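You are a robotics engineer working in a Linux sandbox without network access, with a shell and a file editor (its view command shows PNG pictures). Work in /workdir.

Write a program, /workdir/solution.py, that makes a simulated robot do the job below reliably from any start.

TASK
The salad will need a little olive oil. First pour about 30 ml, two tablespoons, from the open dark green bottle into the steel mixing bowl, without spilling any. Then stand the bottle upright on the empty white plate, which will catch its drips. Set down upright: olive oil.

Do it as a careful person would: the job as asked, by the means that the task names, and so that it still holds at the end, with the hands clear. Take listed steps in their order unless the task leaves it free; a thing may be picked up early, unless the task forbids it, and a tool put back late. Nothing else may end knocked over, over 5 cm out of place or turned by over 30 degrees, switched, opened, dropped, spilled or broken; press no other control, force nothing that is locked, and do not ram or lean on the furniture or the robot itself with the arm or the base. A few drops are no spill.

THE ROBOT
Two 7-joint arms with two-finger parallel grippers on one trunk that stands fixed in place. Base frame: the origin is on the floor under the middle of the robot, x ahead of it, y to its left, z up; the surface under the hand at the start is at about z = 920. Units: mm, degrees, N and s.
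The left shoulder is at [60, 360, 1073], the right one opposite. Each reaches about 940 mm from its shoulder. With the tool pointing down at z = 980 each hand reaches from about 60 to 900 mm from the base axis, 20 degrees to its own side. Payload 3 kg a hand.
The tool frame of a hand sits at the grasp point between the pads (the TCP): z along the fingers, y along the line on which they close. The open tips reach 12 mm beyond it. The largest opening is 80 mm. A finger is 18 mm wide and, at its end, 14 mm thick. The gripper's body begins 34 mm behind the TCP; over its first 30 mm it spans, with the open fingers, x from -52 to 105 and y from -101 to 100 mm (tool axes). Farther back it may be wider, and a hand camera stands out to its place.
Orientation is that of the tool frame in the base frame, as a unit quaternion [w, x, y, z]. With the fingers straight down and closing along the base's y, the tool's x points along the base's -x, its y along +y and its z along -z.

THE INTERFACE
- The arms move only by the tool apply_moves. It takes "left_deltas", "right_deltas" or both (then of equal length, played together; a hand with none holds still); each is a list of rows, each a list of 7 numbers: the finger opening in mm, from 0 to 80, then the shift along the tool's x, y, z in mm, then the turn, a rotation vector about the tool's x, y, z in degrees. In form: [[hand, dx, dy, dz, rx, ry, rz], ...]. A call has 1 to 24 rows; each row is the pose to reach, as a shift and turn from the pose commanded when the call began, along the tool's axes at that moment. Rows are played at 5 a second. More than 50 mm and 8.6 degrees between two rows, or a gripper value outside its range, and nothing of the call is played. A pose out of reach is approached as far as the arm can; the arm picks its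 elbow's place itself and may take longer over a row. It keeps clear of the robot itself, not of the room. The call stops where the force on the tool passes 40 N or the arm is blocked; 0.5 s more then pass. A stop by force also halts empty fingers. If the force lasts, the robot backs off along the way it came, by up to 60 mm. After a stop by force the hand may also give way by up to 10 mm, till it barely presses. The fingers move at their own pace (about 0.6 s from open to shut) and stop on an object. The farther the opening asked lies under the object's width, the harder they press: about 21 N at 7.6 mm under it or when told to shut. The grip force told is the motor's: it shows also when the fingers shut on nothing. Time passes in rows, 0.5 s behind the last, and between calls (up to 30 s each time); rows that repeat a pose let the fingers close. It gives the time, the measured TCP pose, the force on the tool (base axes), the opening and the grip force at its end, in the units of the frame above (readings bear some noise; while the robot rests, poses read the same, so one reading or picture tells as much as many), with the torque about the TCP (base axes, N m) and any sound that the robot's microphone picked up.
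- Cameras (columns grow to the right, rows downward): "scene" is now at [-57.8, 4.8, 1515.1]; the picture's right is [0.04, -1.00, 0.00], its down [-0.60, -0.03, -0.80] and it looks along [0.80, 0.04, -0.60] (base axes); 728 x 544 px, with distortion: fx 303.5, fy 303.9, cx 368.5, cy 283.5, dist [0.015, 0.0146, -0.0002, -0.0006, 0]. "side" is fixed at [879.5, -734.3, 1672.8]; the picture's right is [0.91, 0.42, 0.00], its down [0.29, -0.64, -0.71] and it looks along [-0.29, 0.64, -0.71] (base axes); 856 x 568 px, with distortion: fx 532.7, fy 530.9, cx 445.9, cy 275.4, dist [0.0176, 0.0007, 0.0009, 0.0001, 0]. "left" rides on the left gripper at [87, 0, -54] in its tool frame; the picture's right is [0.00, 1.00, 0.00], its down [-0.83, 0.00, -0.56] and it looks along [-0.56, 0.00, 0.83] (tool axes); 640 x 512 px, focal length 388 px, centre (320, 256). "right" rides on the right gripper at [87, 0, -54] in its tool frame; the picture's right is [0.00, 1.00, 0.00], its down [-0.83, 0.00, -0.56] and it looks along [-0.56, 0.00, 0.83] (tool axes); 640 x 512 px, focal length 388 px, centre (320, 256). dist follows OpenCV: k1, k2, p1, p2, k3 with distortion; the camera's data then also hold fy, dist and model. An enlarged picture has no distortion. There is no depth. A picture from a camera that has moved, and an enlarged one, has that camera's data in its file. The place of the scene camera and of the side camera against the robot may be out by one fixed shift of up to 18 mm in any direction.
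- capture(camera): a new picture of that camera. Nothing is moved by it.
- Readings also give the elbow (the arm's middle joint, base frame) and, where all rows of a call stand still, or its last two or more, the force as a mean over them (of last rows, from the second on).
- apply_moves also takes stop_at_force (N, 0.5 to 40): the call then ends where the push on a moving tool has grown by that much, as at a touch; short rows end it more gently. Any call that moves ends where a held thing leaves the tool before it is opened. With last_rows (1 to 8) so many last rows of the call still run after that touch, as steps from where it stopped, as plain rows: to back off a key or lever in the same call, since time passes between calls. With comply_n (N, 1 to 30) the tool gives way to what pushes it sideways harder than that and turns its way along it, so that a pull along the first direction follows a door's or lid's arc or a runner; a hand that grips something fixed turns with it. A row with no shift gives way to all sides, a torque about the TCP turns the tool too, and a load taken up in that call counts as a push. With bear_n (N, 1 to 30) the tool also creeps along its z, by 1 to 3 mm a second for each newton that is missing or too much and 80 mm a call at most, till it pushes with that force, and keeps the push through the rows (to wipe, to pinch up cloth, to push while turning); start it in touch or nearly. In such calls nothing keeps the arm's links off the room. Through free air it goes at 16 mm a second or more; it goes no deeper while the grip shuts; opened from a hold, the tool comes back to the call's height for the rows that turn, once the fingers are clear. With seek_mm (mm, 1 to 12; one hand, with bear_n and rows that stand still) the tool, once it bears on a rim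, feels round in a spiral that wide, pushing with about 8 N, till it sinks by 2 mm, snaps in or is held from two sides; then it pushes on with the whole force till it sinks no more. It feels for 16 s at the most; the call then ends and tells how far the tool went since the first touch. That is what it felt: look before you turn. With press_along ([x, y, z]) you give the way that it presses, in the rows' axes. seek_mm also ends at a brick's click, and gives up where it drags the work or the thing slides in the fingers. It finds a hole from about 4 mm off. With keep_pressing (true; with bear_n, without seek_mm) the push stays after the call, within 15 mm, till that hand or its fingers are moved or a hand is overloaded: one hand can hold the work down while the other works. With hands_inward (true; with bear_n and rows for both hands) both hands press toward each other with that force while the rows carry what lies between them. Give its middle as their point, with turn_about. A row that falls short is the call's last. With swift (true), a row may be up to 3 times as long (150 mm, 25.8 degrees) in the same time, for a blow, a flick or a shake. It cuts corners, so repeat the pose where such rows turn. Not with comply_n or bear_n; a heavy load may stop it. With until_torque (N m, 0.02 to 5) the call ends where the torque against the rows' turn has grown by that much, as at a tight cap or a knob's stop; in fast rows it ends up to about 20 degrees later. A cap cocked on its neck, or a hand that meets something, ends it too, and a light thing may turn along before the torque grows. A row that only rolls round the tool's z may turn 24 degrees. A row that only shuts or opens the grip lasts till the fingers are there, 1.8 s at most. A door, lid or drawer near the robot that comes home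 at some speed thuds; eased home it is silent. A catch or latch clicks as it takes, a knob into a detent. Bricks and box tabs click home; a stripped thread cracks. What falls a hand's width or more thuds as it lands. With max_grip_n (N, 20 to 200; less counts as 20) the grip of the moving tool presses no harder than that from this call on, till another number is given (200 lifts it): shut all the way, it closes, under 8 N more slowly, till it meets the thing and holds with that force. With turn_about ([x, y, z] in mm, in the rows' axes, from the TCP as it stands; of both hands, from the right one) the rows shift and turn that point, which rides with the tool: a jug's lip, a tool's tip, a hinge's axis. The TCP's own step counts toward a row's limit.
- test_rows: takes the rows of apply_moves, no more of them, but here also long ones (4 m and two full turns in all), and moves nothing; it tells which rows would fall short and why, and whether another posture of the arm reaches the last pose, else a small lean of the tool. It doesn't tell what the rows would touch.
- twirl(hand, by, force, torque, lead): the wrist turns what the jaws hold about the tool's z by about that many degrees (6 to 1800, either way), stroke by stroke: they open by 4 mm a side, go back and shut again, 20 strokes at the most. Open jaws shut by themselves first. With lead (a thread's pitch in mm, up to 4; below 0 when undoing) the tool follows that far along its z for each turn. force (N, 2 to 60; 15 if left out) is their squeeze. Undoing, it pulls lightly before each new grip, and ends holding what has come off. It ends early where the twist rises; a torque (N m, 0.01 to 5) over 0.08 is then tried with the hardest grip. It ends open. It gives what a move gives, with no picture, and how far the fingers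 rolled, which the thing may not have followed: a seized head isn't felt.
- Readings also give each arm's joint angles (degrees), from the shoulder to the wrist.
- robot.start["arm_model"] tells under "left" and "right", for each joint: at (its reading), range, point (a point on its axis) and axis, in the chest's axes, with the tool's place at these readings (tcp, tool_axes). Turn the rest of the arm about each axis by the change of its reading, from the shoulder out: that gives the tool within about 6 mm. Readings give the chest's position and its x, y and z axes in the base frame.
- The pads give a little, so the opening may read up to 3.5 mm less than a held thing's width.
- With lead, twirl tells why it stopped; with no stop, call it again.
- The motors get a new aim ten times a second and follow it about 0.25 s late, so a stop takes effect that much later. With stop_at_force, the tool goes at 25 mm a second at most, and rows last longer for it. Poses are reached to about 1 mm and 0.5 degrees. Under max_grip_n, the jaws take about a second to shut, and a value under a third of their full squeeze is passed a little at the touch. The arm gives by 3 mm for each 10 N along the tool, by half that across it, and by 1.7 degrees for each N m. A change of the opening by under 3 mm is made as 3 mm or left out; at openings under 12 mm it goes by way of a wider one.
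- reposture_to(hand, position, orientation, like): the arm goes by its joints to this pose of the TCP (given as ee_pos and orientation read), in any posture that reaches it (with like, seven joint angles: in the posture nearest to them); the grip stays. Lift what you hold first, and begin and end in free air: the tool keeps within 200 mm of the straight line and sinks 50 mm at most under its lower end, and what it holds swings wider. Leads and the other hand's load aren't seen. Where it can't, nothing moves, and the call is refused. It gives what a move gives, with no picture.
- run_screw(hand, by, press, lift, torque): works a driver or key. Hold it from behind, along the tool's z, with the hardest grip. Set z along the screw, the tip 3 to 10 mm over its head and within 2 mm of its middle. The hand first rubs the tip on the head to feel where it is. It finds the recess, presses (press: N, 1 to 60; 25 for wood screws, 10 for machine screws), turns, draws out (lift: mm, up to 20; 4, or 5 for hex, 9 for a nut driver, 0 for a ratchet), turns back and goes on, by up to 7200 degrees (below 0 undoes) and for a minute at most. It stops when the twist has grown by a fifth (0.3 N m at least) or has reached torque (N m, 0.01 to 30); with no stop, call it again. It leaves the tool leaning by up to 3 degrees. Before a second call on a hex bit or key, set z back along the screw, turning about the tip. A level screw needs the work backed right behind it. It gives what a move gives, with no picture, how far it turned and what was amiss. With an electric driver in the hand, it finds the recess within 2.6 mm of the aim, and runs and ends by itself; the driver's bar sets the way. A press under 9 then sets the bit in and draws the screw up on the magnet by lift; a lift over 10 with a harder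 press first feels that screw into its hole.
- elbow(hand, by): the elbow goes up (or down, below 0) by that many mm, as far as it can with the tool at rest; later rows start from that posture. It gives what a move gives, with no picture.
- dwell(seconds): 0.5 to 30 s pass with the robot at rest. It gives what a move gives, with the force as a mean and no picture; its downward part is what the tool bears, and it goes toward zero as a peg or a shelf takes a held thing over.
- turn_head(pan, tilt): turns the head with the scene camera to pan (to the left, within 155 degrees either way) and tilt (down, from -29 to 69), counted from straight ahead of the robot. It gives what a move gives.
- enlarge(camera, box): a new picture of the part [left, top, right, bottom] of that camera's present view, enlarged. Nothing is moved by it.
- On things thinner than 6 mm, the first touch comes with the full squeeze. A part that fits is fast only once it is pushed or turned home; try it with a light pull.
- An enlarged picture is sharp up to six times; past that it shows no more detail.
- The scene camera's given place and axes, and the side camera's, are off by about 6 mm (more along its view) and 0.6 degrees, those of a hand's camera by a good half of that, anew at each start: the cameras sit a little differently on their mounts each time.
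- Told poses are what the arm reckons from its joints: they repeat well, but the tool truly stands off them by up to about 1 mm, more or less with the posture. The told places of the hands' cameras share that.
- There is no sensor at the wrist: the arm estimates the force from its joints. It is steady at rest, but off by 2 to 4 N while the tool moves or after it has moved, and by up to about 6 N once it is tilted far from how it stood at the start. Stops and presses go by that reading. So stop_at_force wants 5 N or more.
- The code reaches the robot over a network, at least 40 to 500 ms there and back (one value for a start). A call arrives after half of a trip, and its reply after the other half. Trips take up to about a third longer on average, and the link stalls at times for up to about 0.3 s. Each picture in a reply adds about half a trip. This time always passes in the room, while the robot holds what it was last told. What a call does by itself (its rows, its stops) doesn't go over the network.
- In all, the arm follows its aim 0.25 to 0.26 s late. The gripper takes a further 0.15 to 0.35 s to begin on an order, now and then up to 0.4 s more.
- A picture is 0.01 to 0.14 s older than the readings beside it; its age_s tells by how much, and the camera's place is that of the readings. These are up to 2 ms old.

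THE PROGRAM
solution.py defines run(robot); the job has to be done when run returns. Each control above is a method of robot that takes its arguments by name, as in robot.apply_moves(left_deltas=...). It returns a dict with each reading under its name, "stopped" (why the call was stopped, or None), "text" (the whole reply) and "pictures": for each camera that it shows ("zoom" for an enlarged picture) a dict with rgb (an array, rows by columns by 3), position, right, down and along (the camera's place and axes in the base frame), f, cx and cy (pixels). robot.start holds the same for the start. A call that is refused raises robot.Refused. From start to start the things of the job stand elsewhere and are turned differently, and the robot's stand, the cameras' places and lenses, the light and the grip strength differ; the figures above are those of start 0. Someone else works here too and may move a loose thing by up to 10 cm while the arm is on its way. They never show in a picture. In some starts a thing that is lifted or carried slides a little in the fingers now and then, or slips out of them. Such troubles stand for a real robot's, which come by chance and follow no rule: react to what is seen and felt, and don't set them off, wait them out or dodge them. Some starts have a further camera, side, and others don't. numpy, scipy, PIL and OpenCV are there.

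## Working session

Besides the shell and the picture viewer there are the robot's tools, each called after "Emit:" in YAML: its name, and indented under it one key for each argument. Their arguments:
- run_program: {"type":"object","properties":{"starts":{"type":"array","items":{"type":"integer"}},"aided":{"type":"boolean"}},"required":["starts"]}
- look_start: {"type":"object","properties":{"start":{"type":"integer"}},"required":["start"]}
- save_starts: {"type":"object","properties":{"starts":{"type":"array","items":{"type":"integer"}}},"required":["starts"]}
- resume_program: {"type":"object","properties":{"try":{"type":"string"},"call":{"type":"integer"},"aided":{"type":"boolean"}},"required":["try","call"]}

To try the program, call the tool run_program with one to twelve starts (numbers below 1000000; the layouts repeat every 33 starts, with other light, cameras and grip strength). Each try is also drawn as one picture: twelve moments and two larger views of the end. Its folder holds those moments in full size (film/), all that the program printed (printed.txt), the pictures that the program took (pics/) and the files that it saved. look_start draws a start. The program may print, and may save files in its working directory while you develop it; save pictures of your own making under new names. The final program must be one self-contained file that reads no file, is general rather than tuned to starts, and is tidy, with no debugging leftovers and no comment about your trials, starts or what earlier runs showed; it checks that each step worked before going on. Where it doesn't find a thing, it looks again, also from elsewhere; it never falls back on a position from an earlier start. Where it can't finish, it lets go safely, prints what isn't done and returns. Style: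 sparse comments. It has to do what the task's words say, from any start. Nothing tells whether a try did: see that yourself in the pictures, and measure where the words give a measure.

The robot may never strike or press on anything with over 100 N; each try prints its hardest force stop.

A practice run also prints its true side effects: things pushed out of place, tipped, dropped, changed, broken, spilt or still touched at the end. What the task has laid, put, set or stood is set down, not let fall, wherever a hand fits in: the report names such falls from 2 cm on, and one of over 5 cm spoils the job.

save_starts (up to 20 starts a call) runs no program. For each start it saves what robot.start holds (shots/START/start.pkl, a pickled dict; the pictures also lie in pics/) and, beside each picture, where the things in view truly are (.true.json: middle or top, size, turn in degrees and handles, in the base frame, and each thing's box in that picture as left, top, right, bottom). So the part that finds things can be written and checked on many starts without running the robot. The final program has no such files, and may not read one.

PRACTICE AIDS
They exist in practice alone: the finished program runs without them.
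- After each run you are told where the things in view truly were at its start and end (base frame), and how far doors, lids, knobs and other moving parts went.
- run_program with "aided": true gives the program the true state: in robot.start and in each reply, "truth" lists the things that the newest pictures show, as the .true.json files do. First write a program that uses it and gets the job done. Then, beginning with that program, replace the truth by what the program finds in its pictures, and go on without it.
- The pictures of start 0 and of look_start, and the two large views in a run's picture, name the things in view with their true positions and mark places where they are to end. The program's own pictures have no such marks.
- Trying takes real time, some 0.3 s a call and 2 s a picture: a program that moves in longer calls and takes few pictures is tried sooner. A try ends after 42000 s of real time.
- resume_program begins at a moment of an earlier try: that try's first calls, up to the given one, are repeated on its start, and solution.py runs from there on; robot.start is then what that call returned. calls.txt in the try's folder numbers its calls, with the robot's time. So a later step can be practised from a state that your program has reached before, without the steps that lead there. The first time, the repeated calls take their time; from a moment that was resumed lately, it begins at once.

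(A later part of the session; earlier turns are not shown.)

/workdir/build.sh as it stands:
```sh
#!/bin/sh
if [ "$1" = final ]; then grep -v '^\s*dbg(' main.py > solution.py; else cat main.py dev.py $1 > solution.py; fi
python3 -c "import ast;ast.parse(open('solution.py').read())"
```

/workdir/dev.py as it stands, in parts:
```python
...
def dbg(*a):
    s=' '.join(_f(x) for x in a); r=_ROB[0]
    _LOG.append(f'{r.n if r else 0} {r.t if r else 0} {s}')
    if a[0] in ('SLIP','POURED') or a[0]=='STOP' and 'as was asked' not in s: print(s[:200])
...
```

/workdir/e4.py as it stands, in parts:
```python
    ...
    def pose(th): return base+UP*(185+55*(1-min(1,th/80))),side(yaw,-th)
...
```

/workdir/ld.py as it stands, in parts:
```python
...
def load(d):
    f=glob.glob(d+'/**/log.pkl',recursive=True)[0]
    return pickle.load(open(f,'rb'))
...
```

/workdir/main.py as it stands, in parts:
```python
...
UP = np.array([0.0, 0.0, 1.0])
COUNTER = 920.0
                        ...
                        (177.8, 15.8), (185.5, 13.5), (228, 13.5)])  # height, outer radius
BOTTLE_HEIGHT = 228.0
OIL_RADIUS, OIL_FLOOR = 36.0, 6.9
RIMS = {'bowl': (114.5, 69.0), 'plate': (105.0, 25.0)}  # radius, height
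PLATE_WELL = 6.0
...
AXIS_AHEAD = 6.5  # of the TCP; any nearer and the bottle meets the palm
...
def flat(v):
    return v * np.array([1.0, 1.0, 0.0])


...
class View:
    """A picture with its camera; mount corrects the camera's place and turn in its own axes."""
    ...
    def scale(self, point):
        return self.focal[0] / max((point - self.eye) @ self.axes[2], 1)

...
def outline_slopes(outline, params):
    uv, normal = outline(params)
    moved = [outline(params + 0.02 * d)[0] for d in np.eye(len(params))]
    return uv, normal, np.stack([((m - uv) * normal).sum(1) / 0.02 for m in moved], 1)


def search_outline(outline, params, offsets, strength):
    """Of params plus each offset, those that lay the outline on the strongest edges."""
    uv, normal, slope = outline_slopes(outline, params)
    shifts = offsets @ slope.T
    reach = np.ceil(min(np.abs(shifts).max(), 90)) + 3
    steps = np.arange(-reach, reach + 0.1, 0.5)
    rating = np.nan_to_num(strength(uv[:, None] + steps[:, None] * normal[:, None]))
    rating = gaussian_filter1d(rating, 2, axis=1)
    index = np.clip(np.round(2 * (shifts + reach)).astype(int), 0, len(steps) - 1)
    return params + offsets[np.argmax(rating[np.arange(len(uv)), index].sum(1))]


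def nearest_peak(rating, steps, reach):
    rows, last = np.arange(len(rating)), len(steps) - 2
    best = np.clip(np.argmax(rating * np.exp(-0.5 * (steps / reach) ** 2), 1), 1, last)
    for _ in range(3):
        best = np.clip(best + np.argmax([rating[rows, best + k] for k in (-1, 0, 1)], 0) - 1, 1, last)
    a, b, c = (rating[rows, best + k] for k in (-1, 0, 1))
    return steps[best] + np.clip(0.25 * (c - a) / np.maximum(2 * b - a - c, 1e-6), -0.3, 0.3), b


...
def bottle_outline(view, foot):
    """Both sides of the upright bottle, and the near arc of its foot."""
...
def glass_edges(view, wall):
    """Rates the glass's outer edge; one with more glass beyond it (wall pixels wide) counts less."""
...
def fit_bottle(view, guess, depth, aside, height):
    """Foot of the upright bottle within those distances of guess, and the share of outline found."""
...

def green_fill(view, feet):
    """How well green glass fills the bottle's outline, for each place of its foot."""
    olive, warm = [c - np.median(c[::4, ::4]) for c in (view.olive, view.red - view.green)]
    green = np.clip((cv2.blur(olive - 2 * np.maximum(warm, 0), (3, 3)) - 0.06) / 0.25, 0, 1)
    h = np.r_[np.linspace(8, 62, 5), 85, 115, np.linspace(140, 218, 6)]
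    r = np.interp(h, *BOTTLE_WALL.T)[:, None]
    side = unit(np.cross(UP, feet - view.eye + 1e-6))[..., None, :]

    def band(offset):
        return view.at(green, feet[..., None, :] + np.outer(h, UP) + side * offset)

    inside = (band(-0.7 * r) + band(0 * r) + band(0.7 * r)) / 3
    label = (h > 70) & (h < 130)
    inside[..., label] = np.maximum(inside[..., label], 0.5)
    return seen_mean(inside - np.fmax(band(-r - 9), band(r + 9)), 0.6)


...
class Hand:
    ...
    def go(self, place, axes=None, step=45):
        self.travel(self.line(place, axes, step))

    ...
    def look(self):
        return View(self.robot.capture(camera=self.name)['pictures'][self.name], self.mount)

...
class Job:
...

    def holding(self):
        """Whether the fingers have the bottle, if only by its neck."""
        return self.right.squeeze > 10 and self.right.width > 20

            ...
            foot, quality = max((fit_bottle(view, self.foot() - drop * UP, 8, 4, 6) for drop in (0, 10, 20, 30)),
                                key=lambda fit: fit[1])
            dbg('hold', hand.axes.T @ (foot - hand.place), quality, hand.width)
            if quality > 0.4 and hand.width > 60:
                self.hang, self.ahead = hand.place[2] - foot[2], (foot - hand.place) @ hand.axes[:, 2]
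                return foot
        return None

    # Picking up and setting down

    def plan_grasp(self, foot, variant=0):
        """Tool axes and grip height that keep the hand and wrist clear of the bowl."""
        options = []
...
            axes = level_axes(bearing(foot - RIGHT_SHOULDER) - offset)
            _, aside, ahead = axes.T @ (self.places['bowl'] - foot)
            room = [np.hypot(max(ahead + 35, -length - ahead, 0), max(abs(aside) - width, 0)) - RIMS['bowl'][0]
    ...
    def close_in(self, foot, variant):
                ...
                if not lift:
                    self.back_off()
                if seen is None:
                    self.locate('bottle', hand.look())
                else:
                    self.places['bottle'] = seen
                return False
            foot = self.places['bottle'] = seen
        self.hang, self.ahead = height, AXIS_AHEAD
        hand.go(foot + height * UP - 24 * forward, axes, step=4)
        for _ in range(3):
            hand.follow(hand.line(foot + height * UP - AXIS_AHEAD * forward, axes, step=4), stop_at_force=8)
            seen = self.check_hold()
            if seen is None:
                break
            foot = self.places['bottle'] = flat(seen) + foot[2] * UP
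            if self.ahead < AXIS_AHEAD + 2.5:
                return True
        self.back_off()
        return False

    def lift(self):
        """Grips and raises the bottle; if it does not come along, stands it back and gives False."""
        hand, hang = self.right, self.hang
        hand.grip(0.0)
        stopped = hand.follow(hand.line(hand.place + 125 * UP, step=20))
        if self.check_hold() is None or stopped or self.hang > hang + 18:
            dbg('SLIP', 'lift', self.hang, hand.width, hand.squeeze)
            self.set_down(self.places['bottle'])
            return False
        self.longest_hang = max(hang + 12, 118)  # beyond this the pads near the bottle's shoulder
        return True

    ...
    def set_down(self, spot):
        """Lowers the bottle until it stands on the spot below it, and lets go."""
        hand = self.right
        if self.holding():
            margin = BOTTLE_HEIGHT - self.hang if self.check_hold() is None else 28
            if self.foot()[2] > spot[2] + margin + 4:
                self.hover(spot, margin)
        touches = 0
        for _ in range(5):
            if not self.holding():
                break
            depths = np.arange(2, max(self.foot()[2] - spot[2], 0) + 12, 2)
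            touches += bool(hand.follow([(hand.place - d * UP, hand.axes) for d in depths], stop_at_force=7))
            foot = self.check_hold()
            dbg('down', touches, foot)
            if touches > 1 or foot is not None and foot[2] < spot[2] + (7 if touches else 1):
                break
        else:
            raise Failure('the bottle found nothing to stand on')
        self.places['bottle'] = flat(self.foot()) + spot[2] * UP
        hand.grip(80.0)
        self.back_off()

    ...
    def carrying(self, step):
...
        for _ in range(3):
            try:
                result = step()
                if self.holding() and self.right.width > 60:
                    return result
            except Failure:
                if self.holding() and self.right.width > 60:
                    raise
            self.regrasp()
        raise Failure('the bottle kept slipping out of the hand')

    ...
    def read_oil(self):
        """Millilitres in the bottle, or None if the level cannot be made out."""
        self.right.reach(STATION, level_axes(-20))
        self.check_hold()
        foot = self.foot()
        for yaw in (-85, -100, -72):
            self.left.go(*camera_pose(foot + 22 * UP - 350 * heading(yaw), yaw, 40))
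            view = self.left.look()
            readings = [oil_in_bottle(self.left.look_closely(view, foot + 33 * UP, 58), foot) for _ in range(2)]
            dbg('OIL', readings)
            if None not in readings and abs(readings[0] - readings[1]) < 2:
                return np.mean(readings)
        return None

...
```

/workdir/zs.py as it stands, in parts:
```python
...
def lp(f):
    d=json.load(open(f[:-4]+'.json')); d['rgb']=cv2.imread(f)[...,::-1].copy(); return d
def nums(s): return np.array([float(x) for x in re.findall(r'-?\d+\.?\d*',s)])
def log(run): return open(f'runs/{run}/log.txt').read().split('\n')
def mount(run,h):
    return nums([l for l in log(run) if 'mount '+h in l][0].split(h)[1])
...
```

View /workdir/m.png

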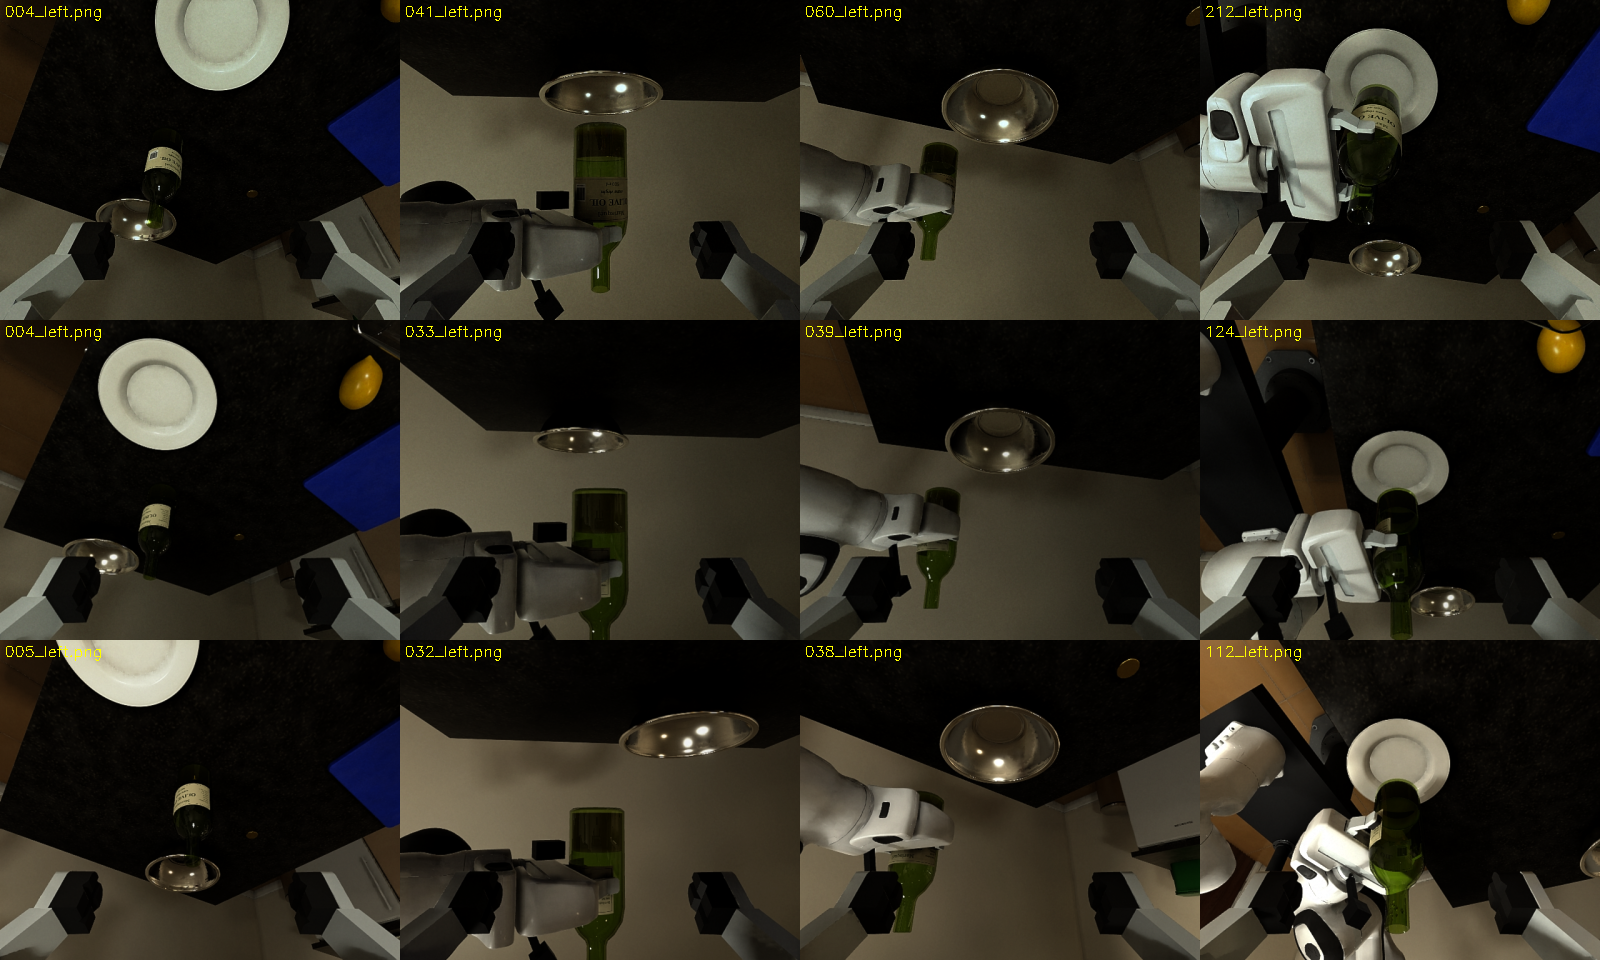

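```bash
cd /workdir && cat > holdset2.py <<'EOF'
import glob,pickle,os
from zs import *
def holdset(pattern='01[1-9]* 02*'):
    """Every hand-camera picture taken while the upright bottle is in the jaws, grouped by pose."""
    out=[]
    for d in sorted(sum([glob.glob('runs/'+p) for p in pattern.split()],[])):
        r=d[5:]
        if not os.path.exists(d+'/calls.pkl'): continue
        C=pickle.load(open(d+'/calls.pkl','rb'))
        pics={h:sorted(glob.glob(d+f'/pics/*_{h}.png'))[1:] for h in ('left','right')}; i={'left':0,'right':0}; last=None; grp=0; tr=None
        try: m={h:mount(r,h) for h in pics}; assert all(len(x)==6 for x in m.values())
        except Exception: continue
        for n,k,kw,rep in C:
            if 'right_ee_pos' in rep: last=rep
            if 'right_deltas' in kw and k=='apply_moves': grp+=1
            t=[o for o in rep.get('truth',[]) if 'olive' in o['name']]
            if k=='capture' and kw['camera'] in pics:
                h=kw['camera']; f=pics[h][i[h]]; i[h]+=1
                if t and last['right_width']>60 and last['right_gripper_force']>10 and t[0]['tilt']<5:
                    w,x,y,z=last['right_orientation']
                    out.append(dict(run=r,n=n,grp=grp,cam=h,f=f,m=m[h],place=np.array(last['right_ee_pos']),axes=Rotation.from_quat([x,y,z,w]).as_matrix(),width=last['right_width'],foot=np.array(t[0]['centre'])-114*UP))
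    return out
EOF
cat > h2.py <<'EOF'
from holdset2 import *
from multiprocessing import Pool as MP
S=holdset()
H=np.arange(86,171,3.)
def scan(view,feet,axes):
    strength=glass_edges(view,3*view.scale(feet[0]+110*UP)); res=[]
    offsets=np.mgrid[-1.5:1.6:1,-3:3.1:1,-4:4.1:1].reshape(3,-1).T@axes.T
    for foot in feet:
        uv,normal,slope=outline_slopes(lambda f:bottle_outline(view,f),foot)
        shifts=offsets@slope.T; reach=np.ceil(min(np.abs(shifts).max(),90))+3; steps=np.arange(-reach,reach+.1,.5)
        raw=strength(uv[:,None]+steps[:,None]*normal[:,None]); seen=np.isfinite(raw[:,len(steps)//2])
        rating=gaussian_filter1d(np.nan_to_num(raw),2,axis=1)
        index=np.clip(np.round(2*(shifts+reach)).astype(int),0,len(steps)-1)
        val=rating[np.arange(len(uv)),index]
        cap=np.minimum(val,0.06)
        res.append((val.sum(1).max()/len(uv),(val*seen).sum(1).max()/max(seen.sum(),30),(cap*seen).sum(1).max()/max(seen.sum(),30),seen.mean()))
    return np.array(res)
def one(s):
    v=View(lp(s['f']),s['m']); feet=s['place']+6.5*s['axes'][:,2]-np.outer(H,UP)
    return np.c_[scan(v,feet,s['axes']),green_fill(v,feet)]
if __name__=='__main__':
    print(len(S))
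    with MP() as p: R=p.map(one,S)
    pickle.dump((S,R),open('h2.pkl','wb'))
EOF
time python3 h2.py
cat > h3.py <<'EOF'
import pickle,numpy as np
S,R=pickle.load(open('h2.pkl','rb')); H=np.arange(86,171,3.)
def margin(c,th):
    g=np.abs(H-th)<5; b=np.abs(H-th)>11
    return c[g].max(),c[b].max()
for cam in ('right','left'):
  for j,name in ((0,'sum'),(1,'mean'),(2,'cap'),(4,'fill')):
    M=np.array([margin(r[:,j],s['place'][2]-s['foot'][2]) for s,r in zip(S,R) if s['cam']==cam])
    q=M[:,0]/np.maximum(M[:,1],1e-6)
    print(cam,name,len(M),'wrong',(q<=1).sum(),'ratio pct',np.percentile(q,[0,2,10,50]).round(2),'good',np.percentile(M[:,0],[0,5,50]).round(3),'bad',np.percentile(M[:,1],[50,95,100]).round(3))
EOF
python3 h3.py
```

```text
362
right sum 206 wrong 1 ratio pct [0.92 1.17 1.28 1.64] good [0.005 0.007 0.011] bad [0.007 0.01  0.011]
right mean 206 wrong 0 ratio pct [1.06 1.15 1.33 1.75] good [0.028 0.033 0.041] bad [0.024 0.032 0.037]
right cap 206 wrong 0 ratio pct [1.13 1.19 1.33 1.72] good [0.027 0.031 0.037] bad [0.022 0.028 0.034]
right fill 206 wrong 167 ratio pct [0. 0. 0. 0.] good [0. 0. 0.] bad [0.366 0.777 0.882]
left sum 156 wrong 15 ratio pct [0.22 0.61 1.02 1.31] good [0.003 0.013 0.058] bad [0.044 0.057 0.061]
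left mean 156 wrong 5 ratio pct [0.36 0.84 1.12 1.37] good [0.006 0.042 0.067] bad [0.047 0.059 0.068]
left cap 156 wrong 5 ratio pct [0.43 0.81 1.09 1.29] good [0.006 0.033 0.05 ] bad [0.037 0.048 0.052]
left fill 156 wrong 45 ratio pct [0.   0.   0.   1.06] good [0.    0.    0.773] bad [0.66  0.829 0.923]
real	0m28.445s
user	0m54.553s
sys	0m0.752s
```

```bash
cd /workdir && cat >> h3.py <<'EOF'
print()
for s,r in zip(S,R):
    th=s['place'][2]-s['foot'][2]; g,b=margin(r[:,2],th)
    if g/b<(1.25 if s['cam']=='right' else 1.08): print(s['run'],s['n'],s['cam'],s['f'][-13:],'th %.0f est %.0f good %.3f bad %.3f seen %.2f'%(th,H[r[:,2].argmax()],g,b,r[0,3]),s['place'])
E=[H[r[:,2].argmax()]-(s['place'][2]-s['foot'][2]) for s,r in zip(S,R) if s['cam']=='right']; print('err right',np.percentile(E,[0,5,50,95,100]))
Q=[]
for s,r in zip(S,R):
    if s['cam']=='right':
        for t,u in zip(S,R):
            if t['cam']=='left' and t['run']==s['run'] and t['grp']==s['grp']:
                th=s['place'][2]-s['foot'][2]; a=margin(r[:,2],th); j=margin(r[:,2]+u[:,2],th); Q.append((a[0]-a[1],j[0]-j[1]))
Q=np.array(Q); print(len(Q),np.percentile(Q,[0,2,10,50],axis=0).round(4))
EOF
python3 h3.py | tail -40
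```

```text
right sum 206 wrong 1 ratio pct [0.92 1.17 1.28 1.64] good [0.005 0.007 0.011] bad [0.007 0.01  0.011]
right mean 206 wrong 0 ratio pct [1.06 1.15 1.33 1.75] good [0.028 0.033 0.041] bad [0.024 0.032 0.037]
right cap 206 wrong 0 ratio pct [1.13 1.19 1.33 1.72] good [0.027 0.031 0.037] bad [0.022 0.028 0.034]
right fill 206 wrong 167 ratio pct [0. 0. 0. 0.] good [0. 0. 0.] bad [0.366 0.777 0.882]
left sum 156 wrong 15 ratio pct [0.22 0.61 1.02 1.31] good [0.003 0.013 0.058] bad [0.044 0.057 0.061]
left mean 156 wrong 5 ratio pct [0.36 0.84 1.12 1.37] good [0.006 0.042 0.067] bad [0.047 0.059 0.068]
left cap 156 wrong 5 ratio pct [0.43 0.81 1.09 1.29] good [0.006 0.033 0.05 ] bad [0.037 0.048 0.052]
left fill 156 wrong 45 ratio pct [0.   0.   0.   1.06] good [0.    0.    0.773] bad [0.66  0.829 0.923]

013_start1 106 right 133_right.png th 151 est 146 good 0.028 bad 0.024 seen 0.27 [ 690.4  100.9 1089.3]
014_start12 100 left /122_left.png th 125 est 125 good 0.056 bad 0.052 seen 0.22 [ 720.  -120.7 1210. ]
014_start12 104 left /126_left.png th 126 est 125 good 0.047 bad 0.044 seen 1.00 [ 641.5  193.1 1089.1]
015_start1 123 right 144_right.png th 112 est 113 good 0.034 bad 0.028 seen 0.26 [ 438.7  252.4 1140. ]
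015_start1 130 right 152_right.png th 117 est 116 good 0.030 bad 0.025 seen 0.27 [ 438.5  251.9 1044.2]
015_start9 95 left /109_left.png th 111 est 86 good 0.011 bad 0.014 seen 0.29 [ 719.5 -121.  1210.2]
016_start35 85 left /104_left.png th 96 est 170 good 0.010 bad 0.018 seen 0.29 [ 719.8 -120.9 1209.7]
016_start35 92 left /112_left.png th 96 est 95 good 0.051 bad 0.048 seen 1.00 [ 511.3  246.  1061.6]
016_start41 87 left /104_left.png th 96 est 167 good 0.014 bad 0.021 seen 0.33 [ 720.8 -121.1 1209.1]
016_start43 98 right 111_right.png th 101 est 101 good 0.035 bad 0.028 seen 0.33 [ 719.  -119.8 1210.1]
016_start43 109 left /124_left.png th 106 est 116 good 0.035 bad 0.035 seen 1.00 [ 689.7  229.4 1135.3]
017_start44 150 right 174_right.png th 98 est 98 good 0.032 bad 0.028 seen 0.15 [ 820.6  -32.1 1136.9]
017_start44 153 right 177_right.png th 98 est 98 good 0.030 bad 0.025 seen 0.14 [ 819.8  -32.8 1018.2]
017_start44 219 left /249_left.png th 102 est 95 good 0.019 bad 0.018 seen 0.32 [ 719.5 -119.9 1209.7]
017_start44 225 right 256_right.png th 102 est 104 good 0.031 bad 0.028 seen 0.13 [ 456.7   12.4 1067. ]
017_start46 154 left /182_left.png th 95 est 89 good 0.038 bad 0.035 seen 1.00 [ 545.8  369.3 1061.1]
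018_start44 107 left /121_left.png th 105 est 89 good 0.017 bad 0.019 seen 0.32 [ 719.9 -119.8 1209.7]
018_start47 83 left /102_left.png th 96 est 140 good 0.006 bad 0.015 seen 0.35 [ 720.3 -121.  1210. ]
019_start48 188 right 211_right.png th 148 est 146 good 0.033 bad 0.028 seen 0.24 [ 575.2  307.6 1153.6]
019_start48 191 right 214_right.png th 148 est 149 good 0.036 bad 0.030 seen 0.24 [ 577.1  309.1 1112.8]
019_start48 192 left /215_left.png th 148 est 149 good 0.049 bad 0.046 seen 1.00 [ 577.1  309.1 1112.8]
019_start49 96 right 117_right.png th 108 est 110 good 0.035 bad 0.029 seen 0.25 [ 558.3  308.2 1130.5]
err right [-5.9   -1.6    0.4    2.475  5.6  ]
132 [[0.0036 0.0114]
 [0.0058 0.0127]
 [0.0093 0.0182]
 [0.0154 0.0274]]
```

```bash
cd /workdir && cp main.py main_019.py && python3 - <<'EOF'
s=open('main.py').read()
def rep(a,b):
    global s
    assert s.count(a)==1,(s.count(a),a)
    s=s.replace(a,b)
a=s.index('def search_outline'); b=s.index('def nearest_peak')
s=s[:a]+'''def rate_outline(outline, params, offsets, strength):
    """Edge strength at the outline's points for params plus each offset, and which are in view."""
    uv, normal, slope = outline_slopes(outline, params)
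    shifts = offsets @ slope.T
    reach = np.ceil(min(np.abs(shifts).max(), 90)) + 3
    steps = np.arange(-reach, reach + 0.1, 0.5)
    rating = strength(uv[:, None] + steps[:, None] * normal[:, None])
    smooth = gaussian_filter1d(np.nan_to_num(rating), 2, axis=1)
    index = np.clip(np.round(2 * (shifts + reach)).astype(int), 0, len(steps) - 1)
    return smooth[np.arange(len(uv)), index], np.isfinite(rating[:, len(steps) // 2])


def search_outline(outline, params, offsets, strength):
    return params + offsets[np.argmax(rate_outline(outline, params, offsets, strength)[0].sum(1))]


'''+s[b:]
rep('''def green_fill(view, feet):
''','''def held_match(view, feet, axes, share):
    """How well the bottle in a hand fits each place of its foot; 0 if less than that share is in view."""
    strength = glass_edges(view, 3 * view.scale(feet[0] + 110 * UP))
    play = np.mgrid[-1.5:1.6, -3:3.1, -4:4.1].reshape(3, -1).T @ axes.T
    rated = [rate_outline(lambda p: bottle_outline(view, p), foot, play, strength) for foot in feet]
    match = [np.minimum(rating[:, seen], 0.06).sum(1).max() / max(seen.sum(), 30) for rating, seen in rated]
    return np.array(match) * (np.mean([seen for _, seen in rated]) > share)


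def green_fill(view, feet):
''')
a=s.index('    def holding(self):'); b=s.index('    # Picking up and setting down')
s=s[:a]+'''    def holding(self, width=20):
        """Whether the fingers have the bottle where it is at least that wide."""
        return self.right.squeeze > 10 and self.right.width > width

    def foot(self):
        """Where the foot of the bottle in the right hand should be."""
        return self.right.place + self.ahead * self.right.axes[:, 2] - self.hang * UP

    def check_hold(self):
        """Sees how far the bottle has slid in the fingers; False if that is unclear or it is gone."""
        hand = self.right
        hangs = np.arange(86, min(171, hand.place[2] - COUNTER + 8), 2.5)
        feet = self.foot() + np.outer(self.hang - hangs, UP)
        match = np.zeros(len(hangs))
        for _ in range(2 * self.holding(BODY)):
            match += held_match(hand.look(), feet, hand.axes, 0.1)
            dbg('  hold1', hangs[np.argmax(match)], 1000 * match.max(), 1000 * match[abs(hangs - hangs[np.argmax(match)]) > 12].max(initial=0))
            match += held_match(self.left.look(), feet, hand.axes, 0.6)
            best = hangs[np.argmax(match)]
            dbg('hold', best, 1000 * match.max(), 1000 * match[abs(hangs - best) > 12].max(initial=0), hand.width, hand.place[2])
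            if match.max() > match[abs(hangs - best) > 12].max(initial=0) + 0.004:
                self.hang = best
                return True
        return False

'''+s[b:]
rep("BOTTLE_HEIGHT = 228.0\n","BOTTLE_HEIGHT = 228.0\nBODY = 60.0  # fingers closer than this have no more than the bottle's neck\n")
rep('''        self.hang, self.ahead = height, AXIS_AHEAD
        hand.go(foot + height''','''        hand.go(foot + height''')
rep('''            seen = self.check_hold()
            if seen is None:
                break
            foot = self.places['bottle'] = flat(seen) + foot[2] * UP
''','''            seen, quality = fit_bottle(hand.look(), foot, 8, 4, 4)
            dbg('  near', seen, quality)
            if quality < 0.4:
                break
            foot = self.places['bottle'] = flat(seen) + foot[2] * UP
            self.hang, self.ahead = hand.place[2] - foot[2], (foot - hand.place) @ forward
''')
rep("if self.check_hold() is None or stopped or self.hang > hang + 18:","if stopped or not self.check_hold() or self.hang > hang + 18:")
rep("margin = BOTTLE_HEIGHT - self.hang if self.check_hold() is None else 28","margin = 28 if self.check_hold() else BOTTLE_HEIGHT - self.hang")
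rep('''            foot = self.check_hold()
            dbg('down', touches, foot)
            if touches > 1 or foot is not None and foot[2] < spot[2] + (7 if touches else 1):
''','''            dbg('down', touches, self.foot())
            if touches > 1 or self.check_hold() and self.foot()[2] < spot[2] + (7 if touches else 1):
''')
s=s.replace("self.holding() and self.right.width > 60","self.holding(BODY)")
rep('''        self.check_hold()
        foot = self.foot()
        for yaw in (-85, -100, -72):
''','''        for yaw in (-85, -100, -72):
            self.check_hold()
            foot = self.foot()
''')
open('main.py','w').write(s)
EOF
sed -n '/    def check_hold/,/    # Pouring/p' main.py | head -150; cat > summ.py <<'EOF'
import sys,re,glob
from zs import *
for d in sorted(sum([glob.glob('runs/'+p+'*') for p in sys.argv[1:]],[])):
    r=d[5:]; L=log(r); g=lambda k:[l for l in L if k in l]
    hold=np.array([nums(l.split('hold')[1]) for l in g(' hold ')]); h1=np.array([nums(l.split('hold1')[1]) for l in g(' hold1 ')])
    err=[]
    for i,l in enumerate(L):
        if ' hold ' in l:
            n=int(l.split()[0]); t=[x for x in L[max(i-4,0):i] if 'truth' in x]
            if t: h=nums(l.split('hold')[1]); err.append(h[0]-(h[4]-nums(t[-1].split('truth')[1])[2]+114))
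    sq=[nums(l.split('bottle')[1])[-1] for l in g('  bottle')]; nq=[nums(l)[-1] for l in g('  near')]
    lv=[nums(l)[-1] for l in g('  level')]; rb=[nums(l)[-1] for l in g('rim bowl')]; rp=[nums(l)[-1] for l in g('rim plate')]
    m=lambda x:'%.2f'%min(x) if len(x) else '-'
    print(r,'hang',hold[:,0].round().astype(int),'err',np.round(err).astype(int),'margin1',(h1[:,1]-h1[:,2]).round().astype(int),'margin',(hold[:,1]-hold[:,2]).round().astype(int))
    print('    bot',m(sq),'near',m(nq),'lev',m(lv),'bowl',m(rb),'plate',m(rp),'same',m([nums(l)[-1] for l in g('same')]),
      'tests',sum('every row' not in l for l in g(' test ')),'st230',len(g('stage 230')),'n',len(g(' POUR ')),[l.split('POURED')[1] for l in g('POURED')],[l.split(' ',2)[2][:40] for l in g('SLIP')])
EOF
./build.sh
```

```text
    def check_hold(self):
        """Sees how far the bottle has slid in the fingers; False if that is unclear or it is gone."""
        hand = self.right
        hangs = np.arange(86, min(171, hand.place[2] - COUNTER + 8), 2.5)
        feet = self.foot() + np.outer(self.hang - hangs, UP)
        match = np.zeros(len(hangs))
        for _ in range(2 * self.holding(BODY)):
            match += held_match(hand.look(), feet, hand.axes, 0.1)
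            dbg('  hold1', hangs[np.argmax(match)], 1000 * match.max(), 1000 * match[abs(hangs - hangs[np.argmax(match)]) > 12].max(initial=0))
            match += held_match(self.left.look(), feet, hand.axes, 0.6)
            best = hangs[np.argmax(match)]
            dbg('hold', best, 1000 * match.max(), 1000 * match[abs(hangs - best) > 12].max(initial=0), hand.width, hand.place[2])
            if match.max() > match[abs(hangs - best) > 12].max(initial=0) + 0.004:
                self.hang = best
                return True
        return False

    # Picking up and setting down

    def plan_grasp(self, foot, variant=0):
        """Tool axes and grip height that keep the hand and wrist clear of the bowl."""
        options = []
        for rank, offset in enumerate(np.roll([40, 30, 50, 20, 60], -variant)):
            axes = level_axes(bearing(foot - RIGHT_SHOULDER) - offset)
            _, aside, ahead = axes.T @ (self.places['bowl'] - foot)
            room = [np.hypot(max(ahead + 35, -length - ahead, 0), max(abs(aside) - width, 0)) - RIMS['bowl'][0]
                    for length, width in ((280, 101), (450, 50))]
            height = 124 if room[1] < 15 else 112 if room[0] < 15 else 96
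            options.append((height + 5 * rank, axes, height))
        options.sort(key=lambda option: option[0])
        for _, axes, height in options:
            grasp = foot + height * UP
            if self.right.can_reach([(grasp - 160 * axes[:, 2], axes), (grasp, axes)]):
                return axes, height
        return options[0][1:]

    def back_off(self):
        hand = self.right
        hand.go(hand.place - 35 * hand.axes[:, 2], step=8)
        hand.go(hand.place - 70 * hand.axes[:, 2] + 50 * UP, step=30)

    def close_in(self, foot, variant):
        """Brings the open fingers round the bottle, looking on the way; False if it is elsewhere."""
        hand, base = self.right, foot[2] - COUNTER
        axes, height = self.plan_grasp(foot, variant)
        forward = axes[:, 2]
        for back, lift, slack in ((230, 130, 45), (150, 0, 25), (65, 0, 10), (26, 0, 4)):
            goal = foot + (height + lift) * UP - back * forward
            if lift:
                hand.go(hand.place + max(goal[2] + 90 - hand.place[2], 0) * UP)
                hand.go(goal + 90 * UP, axes)
            hand.go(goal, axes, step=40 if back > 100 else 15)
            view = hand.look()
            if back > 100:
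                seen = find_bottle(view, around(foot, 150), base)
            else:
                seen, quality = fit_bottle(view, foot, 12, 6, 3)
                dbg('  near', seen, quality)
                seen = flat(seen) + foot[2] * UP if quality > 0.4 else None
            dbg('stage', back, seen, None if seen is None else axes.T @ (seen - foot))
            if seen is None or gap(seen, foot) > slack:
                if not lift:
                    self.back_off()
                if seen is None:
                    self.locate('bottle', hand.look())
                else:
                    self.places['bottle'] = seen
                return False
            foot = self.places['bottle'] = seen
        hand.go(foot + height * UP - 24 * forward, axes, step=4)
        for _ in range(3):
            hand.follow(hand.line(foot + height * UP - AXIS_AHEAD * forward, axes, step=4), stop_at_force=8)
            seen, quality = fit_bottle(hand.look(), foot, 8, 4, 4)
            dbg('  near', seen, quality)
            if quality < 0.4:
                break
            foot = self.places['bottle'] = flat(seen) + foot[2] * UP
            self.hang, self.ahead = hand.place[2] - foot[2], (foot - hand.place) @ forward
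            if self.ahead < AXIS_AHEAD + 2.5:
                return True
        self.back_off()
        return False

    def lift(self):
        """Grips and raises the bottle; if it does not come along, stands it back and gives False."""
        hand, hang = self.right, self.hang
        hand.grip(0.0)
        stopped = hand.follow(hand.line(hand.place + 125 * UP, step=20))
        if stopped or not self.check_hold() or self.hang > hang + 18:
            dbg('SLIP', 'lift', self.hang, hand.width, hand.squeeze)
            self.set_down(self.places['bottle'])
            return False
        self.longest_hang = max(hang + 12, 118)  # beyond this the pads near the bottle's shoulder
        return True

    def pick_up(self):
        for attempt in range(10):
            if self.close_in(self.places['bottle'], attempt // 2) and self.lift():
                return
        raise Failure('the bottle could not be picked up')

    def hover(self, spot, height, axes=None):
        """Carries the upright bottle until its foot is that high over the spot."""
        axes = level_axes(bearing(self.right.axes[:, 2])) if axes is None else axes
        self.right.reach(spot + (self.hang + height) * UP - self.ahead * axes[:, 2], axes)

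    def set_down(self, spot):
        """Lowers the bottle until it stands on the spot below it, and lets go."""
        hand = self.right
        if self.holding():
            margin = 28 if self.check_hold() else BOTTLE_HEIGHT - self.hang
            if self.foot()[2] > spot[2] + margin + 4:
                self.hover(spot, margin)
        touches = 0
        for _ in range(5):
            if not self.holding():
                break
            depths = np.arange(2, max(self.foot()[2] - spot[2], 0) + 12, 2)
            touches += bool(hand.follow([(hand.place - d * UP, hand.axes) for d in depths], stop_at_force=7))
            dbg('down', touches, self.foot())
            if touches > 1 or self.check_hold() and self.foot()[2] < spot[2] + (7 if touches else 1):
                break
        else:
            raise Failure('the bottle found nothing to stand on')
        self.places['bottle'] = flat(self.foot()) + spot[2] * UP
        hand.grip(80.0)
        self.back_off()

    def put_back(self):
        """Stands the bottle where it was taken from."""
        spot = self.places['bottle']
        if self.holding():
            self.right.go(self.right.place + 40 * UP, level_axes(bearing(self.right.axes[:, 2])))
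        self.park_left()
        if self.holding():
            self.hover(spot, 160, self.plan_grasp(spot)[0])
        self.set_down(spot)

    def regrasp(self):
        dbg('SLIP', 'regrasp', self.hang, self.right.width, self.right.squeeze)
        self.put_back()
        self.pick_up()
        self.right.reach(STATION, level_axes(-20))

    def carrying(self, step):
        """Does a step with the bottle in hand; if it slips out, takes it up anew and starts over."""
        for _ in range(3):
            try:
                result = step()
                if self.holding(BODY):
```

Emit:
run_program:
  starts: [48,51,52,45,34,36]
  aided: true

```text
start 48: the program ran to its end; ended at 116 s after 122 calls; force stops 0; side effects: none; picture: runs/020_start48/film.png
truly, at the start (base frame, mm): olive oil bottle middle [654.0, 50.0, 1034.0], turned 174.0 degrees; steel mixing bowl middle [738.0, -216.0, 955.0], turned -12.0 degrees; salad plate middle [584.0, 308.0, 932.0], turned -90.0 degrees
truly, at the end (base frame, mm): olive oil bottle middle [580.0, 311.0, 1040.0], turned -168.0 degrees; steel mixing bowl middle [738.0, -216.0, 955.0], turned -12.0 degrees; salad plate middle [584.0, 308.0, 932.0], turned -90.0 degrees; tall glass middle [680.0, 585.0, 995.0], turned -90.0 degrees; lemon middle [750.0, 520.0, 948.0], turned -50.0 degrees; bottle cap middle [844.0, 703.0, 1121.0], turned -65.0 degrees
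truly, parts that move: top end island unit drawer slides from 0 (shut) to 475 (open) mm: 0 at the start, 0 to 0 on the way, 0 at the end; second end island unit drawer slides from 0 (shut) to 475 (open) mm: 0 at the start, 0 to 0 on the way, 0 at the end
POURED 165.45 134.78 30.67 30.52 -0.16
Poured 31 ml; the bottle stands on the plate.

start 51: the program ran to its end; ended at 122 s after 116 calls; force stops 0; side effects: none; picture: runs/020_start51/film.png
truly, at the start (base frame, mm): olive oil bottle middle [732.0, -2.0, 1034.0], turned -143.0 degrees; steel mixing bowl middle [811.0, -254.0, 955.0], turned -77.0 degrees; salad plate middle [697.0, 244.0, 932.0], turned -54.0 degrees
truly, at the end (base frame, mm): olive oil bottle middle [698.0, 243.0, 1040.0], turned -127.0 degrees; steel mixing bowl middle [811.0, -254.0, 955.0], turned -77.0 degrees; salad plate middle [697.0, 244.0, 932.0], turned -54.0 degrees; tall glass middle [780.0, 535.0, 995.0], turned -90.0 degrees; lemon middle [850.0, 470.0, 948.0], turned -50.0 degrees
truly, parts that move: top end island unit drawer slides from 0 (shut) to 475 (open) mm: 0 at the start, 0 to 0 on the way, 0 at the end; second end island unit drawer slides from 0 (shut) to 475 (open) mm: 0 at the start, 0 to 0 on the way, 0 at the end
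POURED 155.83 126.43 29.40 29.11 -0.29
Poured 29 ml; the bottle stands on the plate.

start 52: the program ran to its end; ended at 113 s after 124 calls; force stops 0; side effects: none; picture: runs/020_start52/film.png
truly, at the start (base frame, mm): olive oil bottle middle [707.0, -194.0, 1034.0], turned -94.0 degrees; steel mixing bowl middle [939.0, -234.0, 955.0], turned -160.0 degrees; salad plate middle [609.0, 187.0, 932.0], turned 91.0 degrees
truly, at the end (base frame, mm): olive oil bottle middle [609.0, 182.0, 1040.0], turned -63.0 degrees; steel mixing bowl middle [939.0, -234.0, 955.0], turned -160.0 degrees; salad plate middle [609.0, 187.0, 932.0], turned 91.0 degrees; tall glass middle [730.0, 485.0, 995.0], turned -90.0 degrees; bottle cap middle [894.0, 603.0, 1121.0], turned -65.0 degrees; lemon middle [800.0, 420.0, 948.0], turned -50.0 degrees
truly, parts that move: top end island unit drawer slides from 0 (shut) to 475 (open) mm: 0 at the start, 0 to 0 on the way, 0 at the end; second end island unit drawer slides from 0 (shut) to 475 (open) mm: 0 at the start, 0 to 0 on the way, 0 at the end
POURED 163.27 133.36 29.91 30.91 1.01
Poured 30 ml; the bottle stands on the plate.

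start 45: the program ran to its end; ended at 126 s after 118 calls; force stops 0; side effects: none; picture: runs/020_start45/film.png
truly, at the start (base frame, mm): olive oil bottle middle [673.0, -91.0, 1034.0], turned -44.0 degrees; steel mixing bowl middle [805.0, -322.0, 955.0], turned 31.0 degrees; salad plate middle [650.0, 198.0, 932.0], turned -95.0 degrees; tall glass middle [730.0, 485.0, 995.0], turned -90.0 degrees; lemon middle [800.0, 420.0, 948.0], turned -50.0 degrees
truly, at the end (base frame, mm): olive oil bottle middle [652.0, 196.0, 1040.0], turned -24.0 degrees; steel mixing bowl middle [805.0, -322.0, 955.0], turned 31.0 degrees; salad plate middle [650.0, 198.0, 932.0], turned -95.0 degrees; tall glass middle [730.0, 485.0, 995.0], turned -90.0 degrees; bottle cap middle [894.0, 603.0, 1121.0], turned -65.0 degrees; lemon middle [800.0, 420.0, 948.0], turned -50.0 degrees
truly, parts that move: top end island unit drawer slides from 0 (shut) to 475 (open) mm: 0 at the start, 0 to 0 on the way, 0 at the end; second end island unit drawer slides from 0 (shut) to 475 (open) mm: 0 at the start, 0 to 0 on the way, 0 at the end
POURED 192.02 159.22 32.80 31.96 -0.84
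Poured 33 ml; the bottle stands on the plate.

start 34: the program ran to its end; ended at 152 s after 116 calls; force stops 0; side effects: none; picture: runs/020_start34/film.png
truly, at the start (base frame, mm): olive oil bottle middle [698.0, 102.0, 1034.0], turned -101.0 degrees; steel mixing bowl middle [884.0, -183.0, 955.0], turned -145.0 degrees; salad plate middle [449.0, 255.0, 932.0], turned 179.0 degrees; tall glass middle [680.0, 585.0, 995.0], turned -90.0 degrees; lemon middle [750.0, 520.0, 948.0], turned -50.0 degrees
truly, at the end (base frame, mm): olive oil bottle middle [446.0, 253.0, 1040.0], turned -79.0 degrees; steel mixing bowl middle [884.0, -183.0, 955.0], turned -145.0 degrees; salad plate middle [449.0, 255.0, 932.0], turned 179.0 degrees; tall glass middle [680.0, 585.0, 995.0], turned -90.0 degrees
truly, parts that move: top end island unit drawer slides from 0 (shut) to 475 (open) mm: 0 at the start, 0 to 0 on the way, 0 at the end; second end island unit drawer slides from 0 (shut) to 475 (open) mm: 0 at the start, 0 to 0 on the way, 0 at the end
POURED 180.88 150.64 30.24 31.47 1.23
Poured 30 ml; the bottle stands on the plate.

start 36: the program ran to its end; ended at 132 s after 112 calls; force stops 0; side effects: none; picture: runs/020_start36/film.png
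truly, at the start (base frame, mm): olive oil bottle middle [872.0, 10.0, 1034.0], turned 108.0 degrees; steel mixing bowl middle [753.0, -356.0, 955.0], turned -80.0 degrees; salad plate middle [617.0, 74.0, 932.0], turned 69.0 degrees
truly, at the end (base frame, mm): olive oil bottle middle [607.0, 79.0, 1040.0], turned 134.0 degrees; steel mixing bowl middle [753.0, -356.0, 955.0], turned -80.0 degrees; salad plate middle [617.0, 74.0, 932.0], turned 69.0 degrees; tall glass middle [730.0, 485.0, 995.0], turned -90.0 degrees; bottle cap middle [894.0, 603.0, 1121.0], turned -65.0 degrees; lemon middle [800.0, 420.0, 948.0], turned -50.0 degrees
truly, parts that move: top end island unit drawer slides from 0 (shut) to 475 (open) mm: 0 at the start, 0 to 0 on the way, 0 at the end
POURED 203.73 170.97 32.76 28.83 -3.94
Poured 33 ml; the bottle stands on the plate.
```

```bash
cd /workdir && python3 summ.py 020; grep -v '   q ' runs/020_start36/log.txt | tail -42 | cut -c1-180
```

```text
020_start34 hang [96 98 98 98 98 98 98 96] err [-1  2  2  2  2  2  2 -1] margin1 [22 11 12 13 10  9 13 18] margin [26 18 19 24 18 14 18 29]
    bot 0.66 near 0.61 lev 0.92 bowl 1.00 plate 0.87 same 0.96 tests 0 st230 1 n 21 [' 180.88 150.64 30.24 31.47 1.23'] []
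020_start36 hang [ 98  98  98 126 126 124 128 131] err [ 2  2 -1  1  0 -2  3  0] margin1 [12 16 13 15 11  7  7 14] margin [13 24 28 20 21 10 17 23]
    bot 0.80 near 0.71 lev 0.96 bowl 0.67 plate 0.74 same 0.96 tests 0 st230 1 n 19 [' 203.73 170.97 32.76 28.83 -3.94'] []
020_start45 hang [98 98 96 96 96 98 98 96] err [2 3 0 0 0 3 3 0] margin1 [ 9 13 10 13 14  7  8 20] margin [18 22 24 17 27 10 11 30]
    bot 0.82 near 0.69 lev 0.91 bowl 0.78 plate 0.69 same 0.97 tests 0 st230 1 n 22 [' 192.02 159.22 32.80 31.96 -0.84'] []
020_start48 hang [106 106 106 116 121 121 121 121] err [ 1  1  2  1 -1 -1 -1 -1] margin1 [11 15 22  9 14  8 10 13] margin [24 20 35 17 19 12 13 11]
    bot 0.84 near 0.75 lev 0.82 bowl 0.82 plate 0.72 same 0.96 tests 0 st230 1 n 24 [' 165.45 134.78 30.67 30.52 -0.16'] []
020_start51 hang [96 96 94 96 96 96 96 94] err [ 0 -1 -3  0  0  1  1 -3] margin1 [13 17  8 20 14 20 22  8] margin [20 25 19 27 19 27 30 14]
    bot 0.75 near 0.68 lev 0.99 bowl 0.90 plate 0.62 same 0.96 tests 0 st230 1 n 21 [' 155.83 126.43 29.40 29.11 -0.29'] []
020_start52 hang [98 96 98 96 96 96 96 98] err [2 0 3 0 0 0 0 2] margin1 [17 21 16 31 14 13 15 15] margin [20 30 22 40 27 25 26 16]
    bot 0.87 near 0.73 lev 0.91 bowl 0.97 plate 0.74 same 0.96 tests 0 st230 1 n 25 [' 163.27 133.36 29.91 30.91 1.01'] []
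89 104.7 go right [ 720.5 -120.  1210.2] [0.5 0.  0.2] 0.20
90 108.1 go left [ 571.4  409.7 1324.5] [-0.88  0.25  0.71] 0.16
91 108.1   truth [728.0, -122.0, 1198.0] 2
91 108.1   rim plate [618.27  76.44 105.75] 1.00
91 108.1 FOUND plate [618.27  76.44 920.  ]
92 108.1 test every row is in reach
93 111.9 go right [ 609.8   76.  1155.7] [-2.03 -0.67 -0.3 ] 0.62
94 111.9   truth [618.0, 76.0, 1144.0] 3
94 111.9   hold1 126.00 30.62 19.18
95 111.9   truth [618.0, 76.0, 1144.0] 3
95 111.9 hold 126.00 79.07 58.49 76.00 1155.70
96 111.9   truth [618.0, 76.0, 1144.0] 3
96 111.9   rim plate [618.34  76.42 105.72] 0.89
97 115.0 go right [ 611.9   76.3 1091.4] [ 0.07 -0.37  0.4 ] 0.36
98 115.0   truth [620.0, 76.0, 1080.0] 2
98 115.0   hold1 123.50 29.71 22.25
99 115.0   truth [620.0, 76.0, 1080.0] 2
99 115.0 hold 123.50 77.02 66.91 76.00 1091.40
100 115.0   truth [620.0, 76.0, 1080.0] 2
100 115.0   rim plate [618.31  76.53 105.67] 0.74
101 115.0   truth [620.0, 76.0, 1080.0] 2
101 115.0   hold1 121.00 28.98 22.01
102 115.0   truth [620.0, 76.0, 1080.0] 2
102 115.0 hold 128.50 76.99 60.39 76.00 1091.40
103 118.9 go right [ 612.1   76.2 1082.6] [ 0.27 -0.46  0.1 ] 0.20
104 122.8 STOP right stopped in row 15 (right hand): the force on the tool changed by as much as was asked; the commanded pose now lies on the row's line, as far along as the tool 
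104 122.8 down 1 [618.74  76.47 930.4 ]
105 122.8   truth [620.0, 77.0, 1042.0] 4
105 122.8   hold1 131.00 36.36 21.89
106 122.8   truth [620.0, 77.0, 1042.0] 4
106 122.8 hold 131.00 78.10 55.42 76.00 1058.90
108 127.7 go right [ 577.6   77.8 1059. ] [ 1.08 -0.49 -0.2 ] 0.20
109 129.5 go right [ 507.9   79.8 1108.5] [ 0.26 -0.47 -0.5 ] 0.20
110 131.0 go right [ 456.5   82.1 1199.1] [-1.43  0.6   0.46] 0.00
111 131.0   truth [607.0, 79.0, 1040.0] 0
112 131.0   truth [607.0, 79.0, 1040.0] 0
112 131.0   end [609.01  79.44 922.56] 0.80 [0.80, 0.65]
112 131.0   rim plate [618.3   76.51 105.67] 0.97
112 131.0   rim plate [618.66  73.32 105.93] 0.83
112 131.0 FINAL [609.01  79.44 922.56] [[618.3   76.51 920.  ], [618.66  73.32 920.  ]]
112 131.0   rim plate [618.3   76.51 105.67] 0.97
112 131.0   rim plate [618.66  73.32 105.93] 0.83
```

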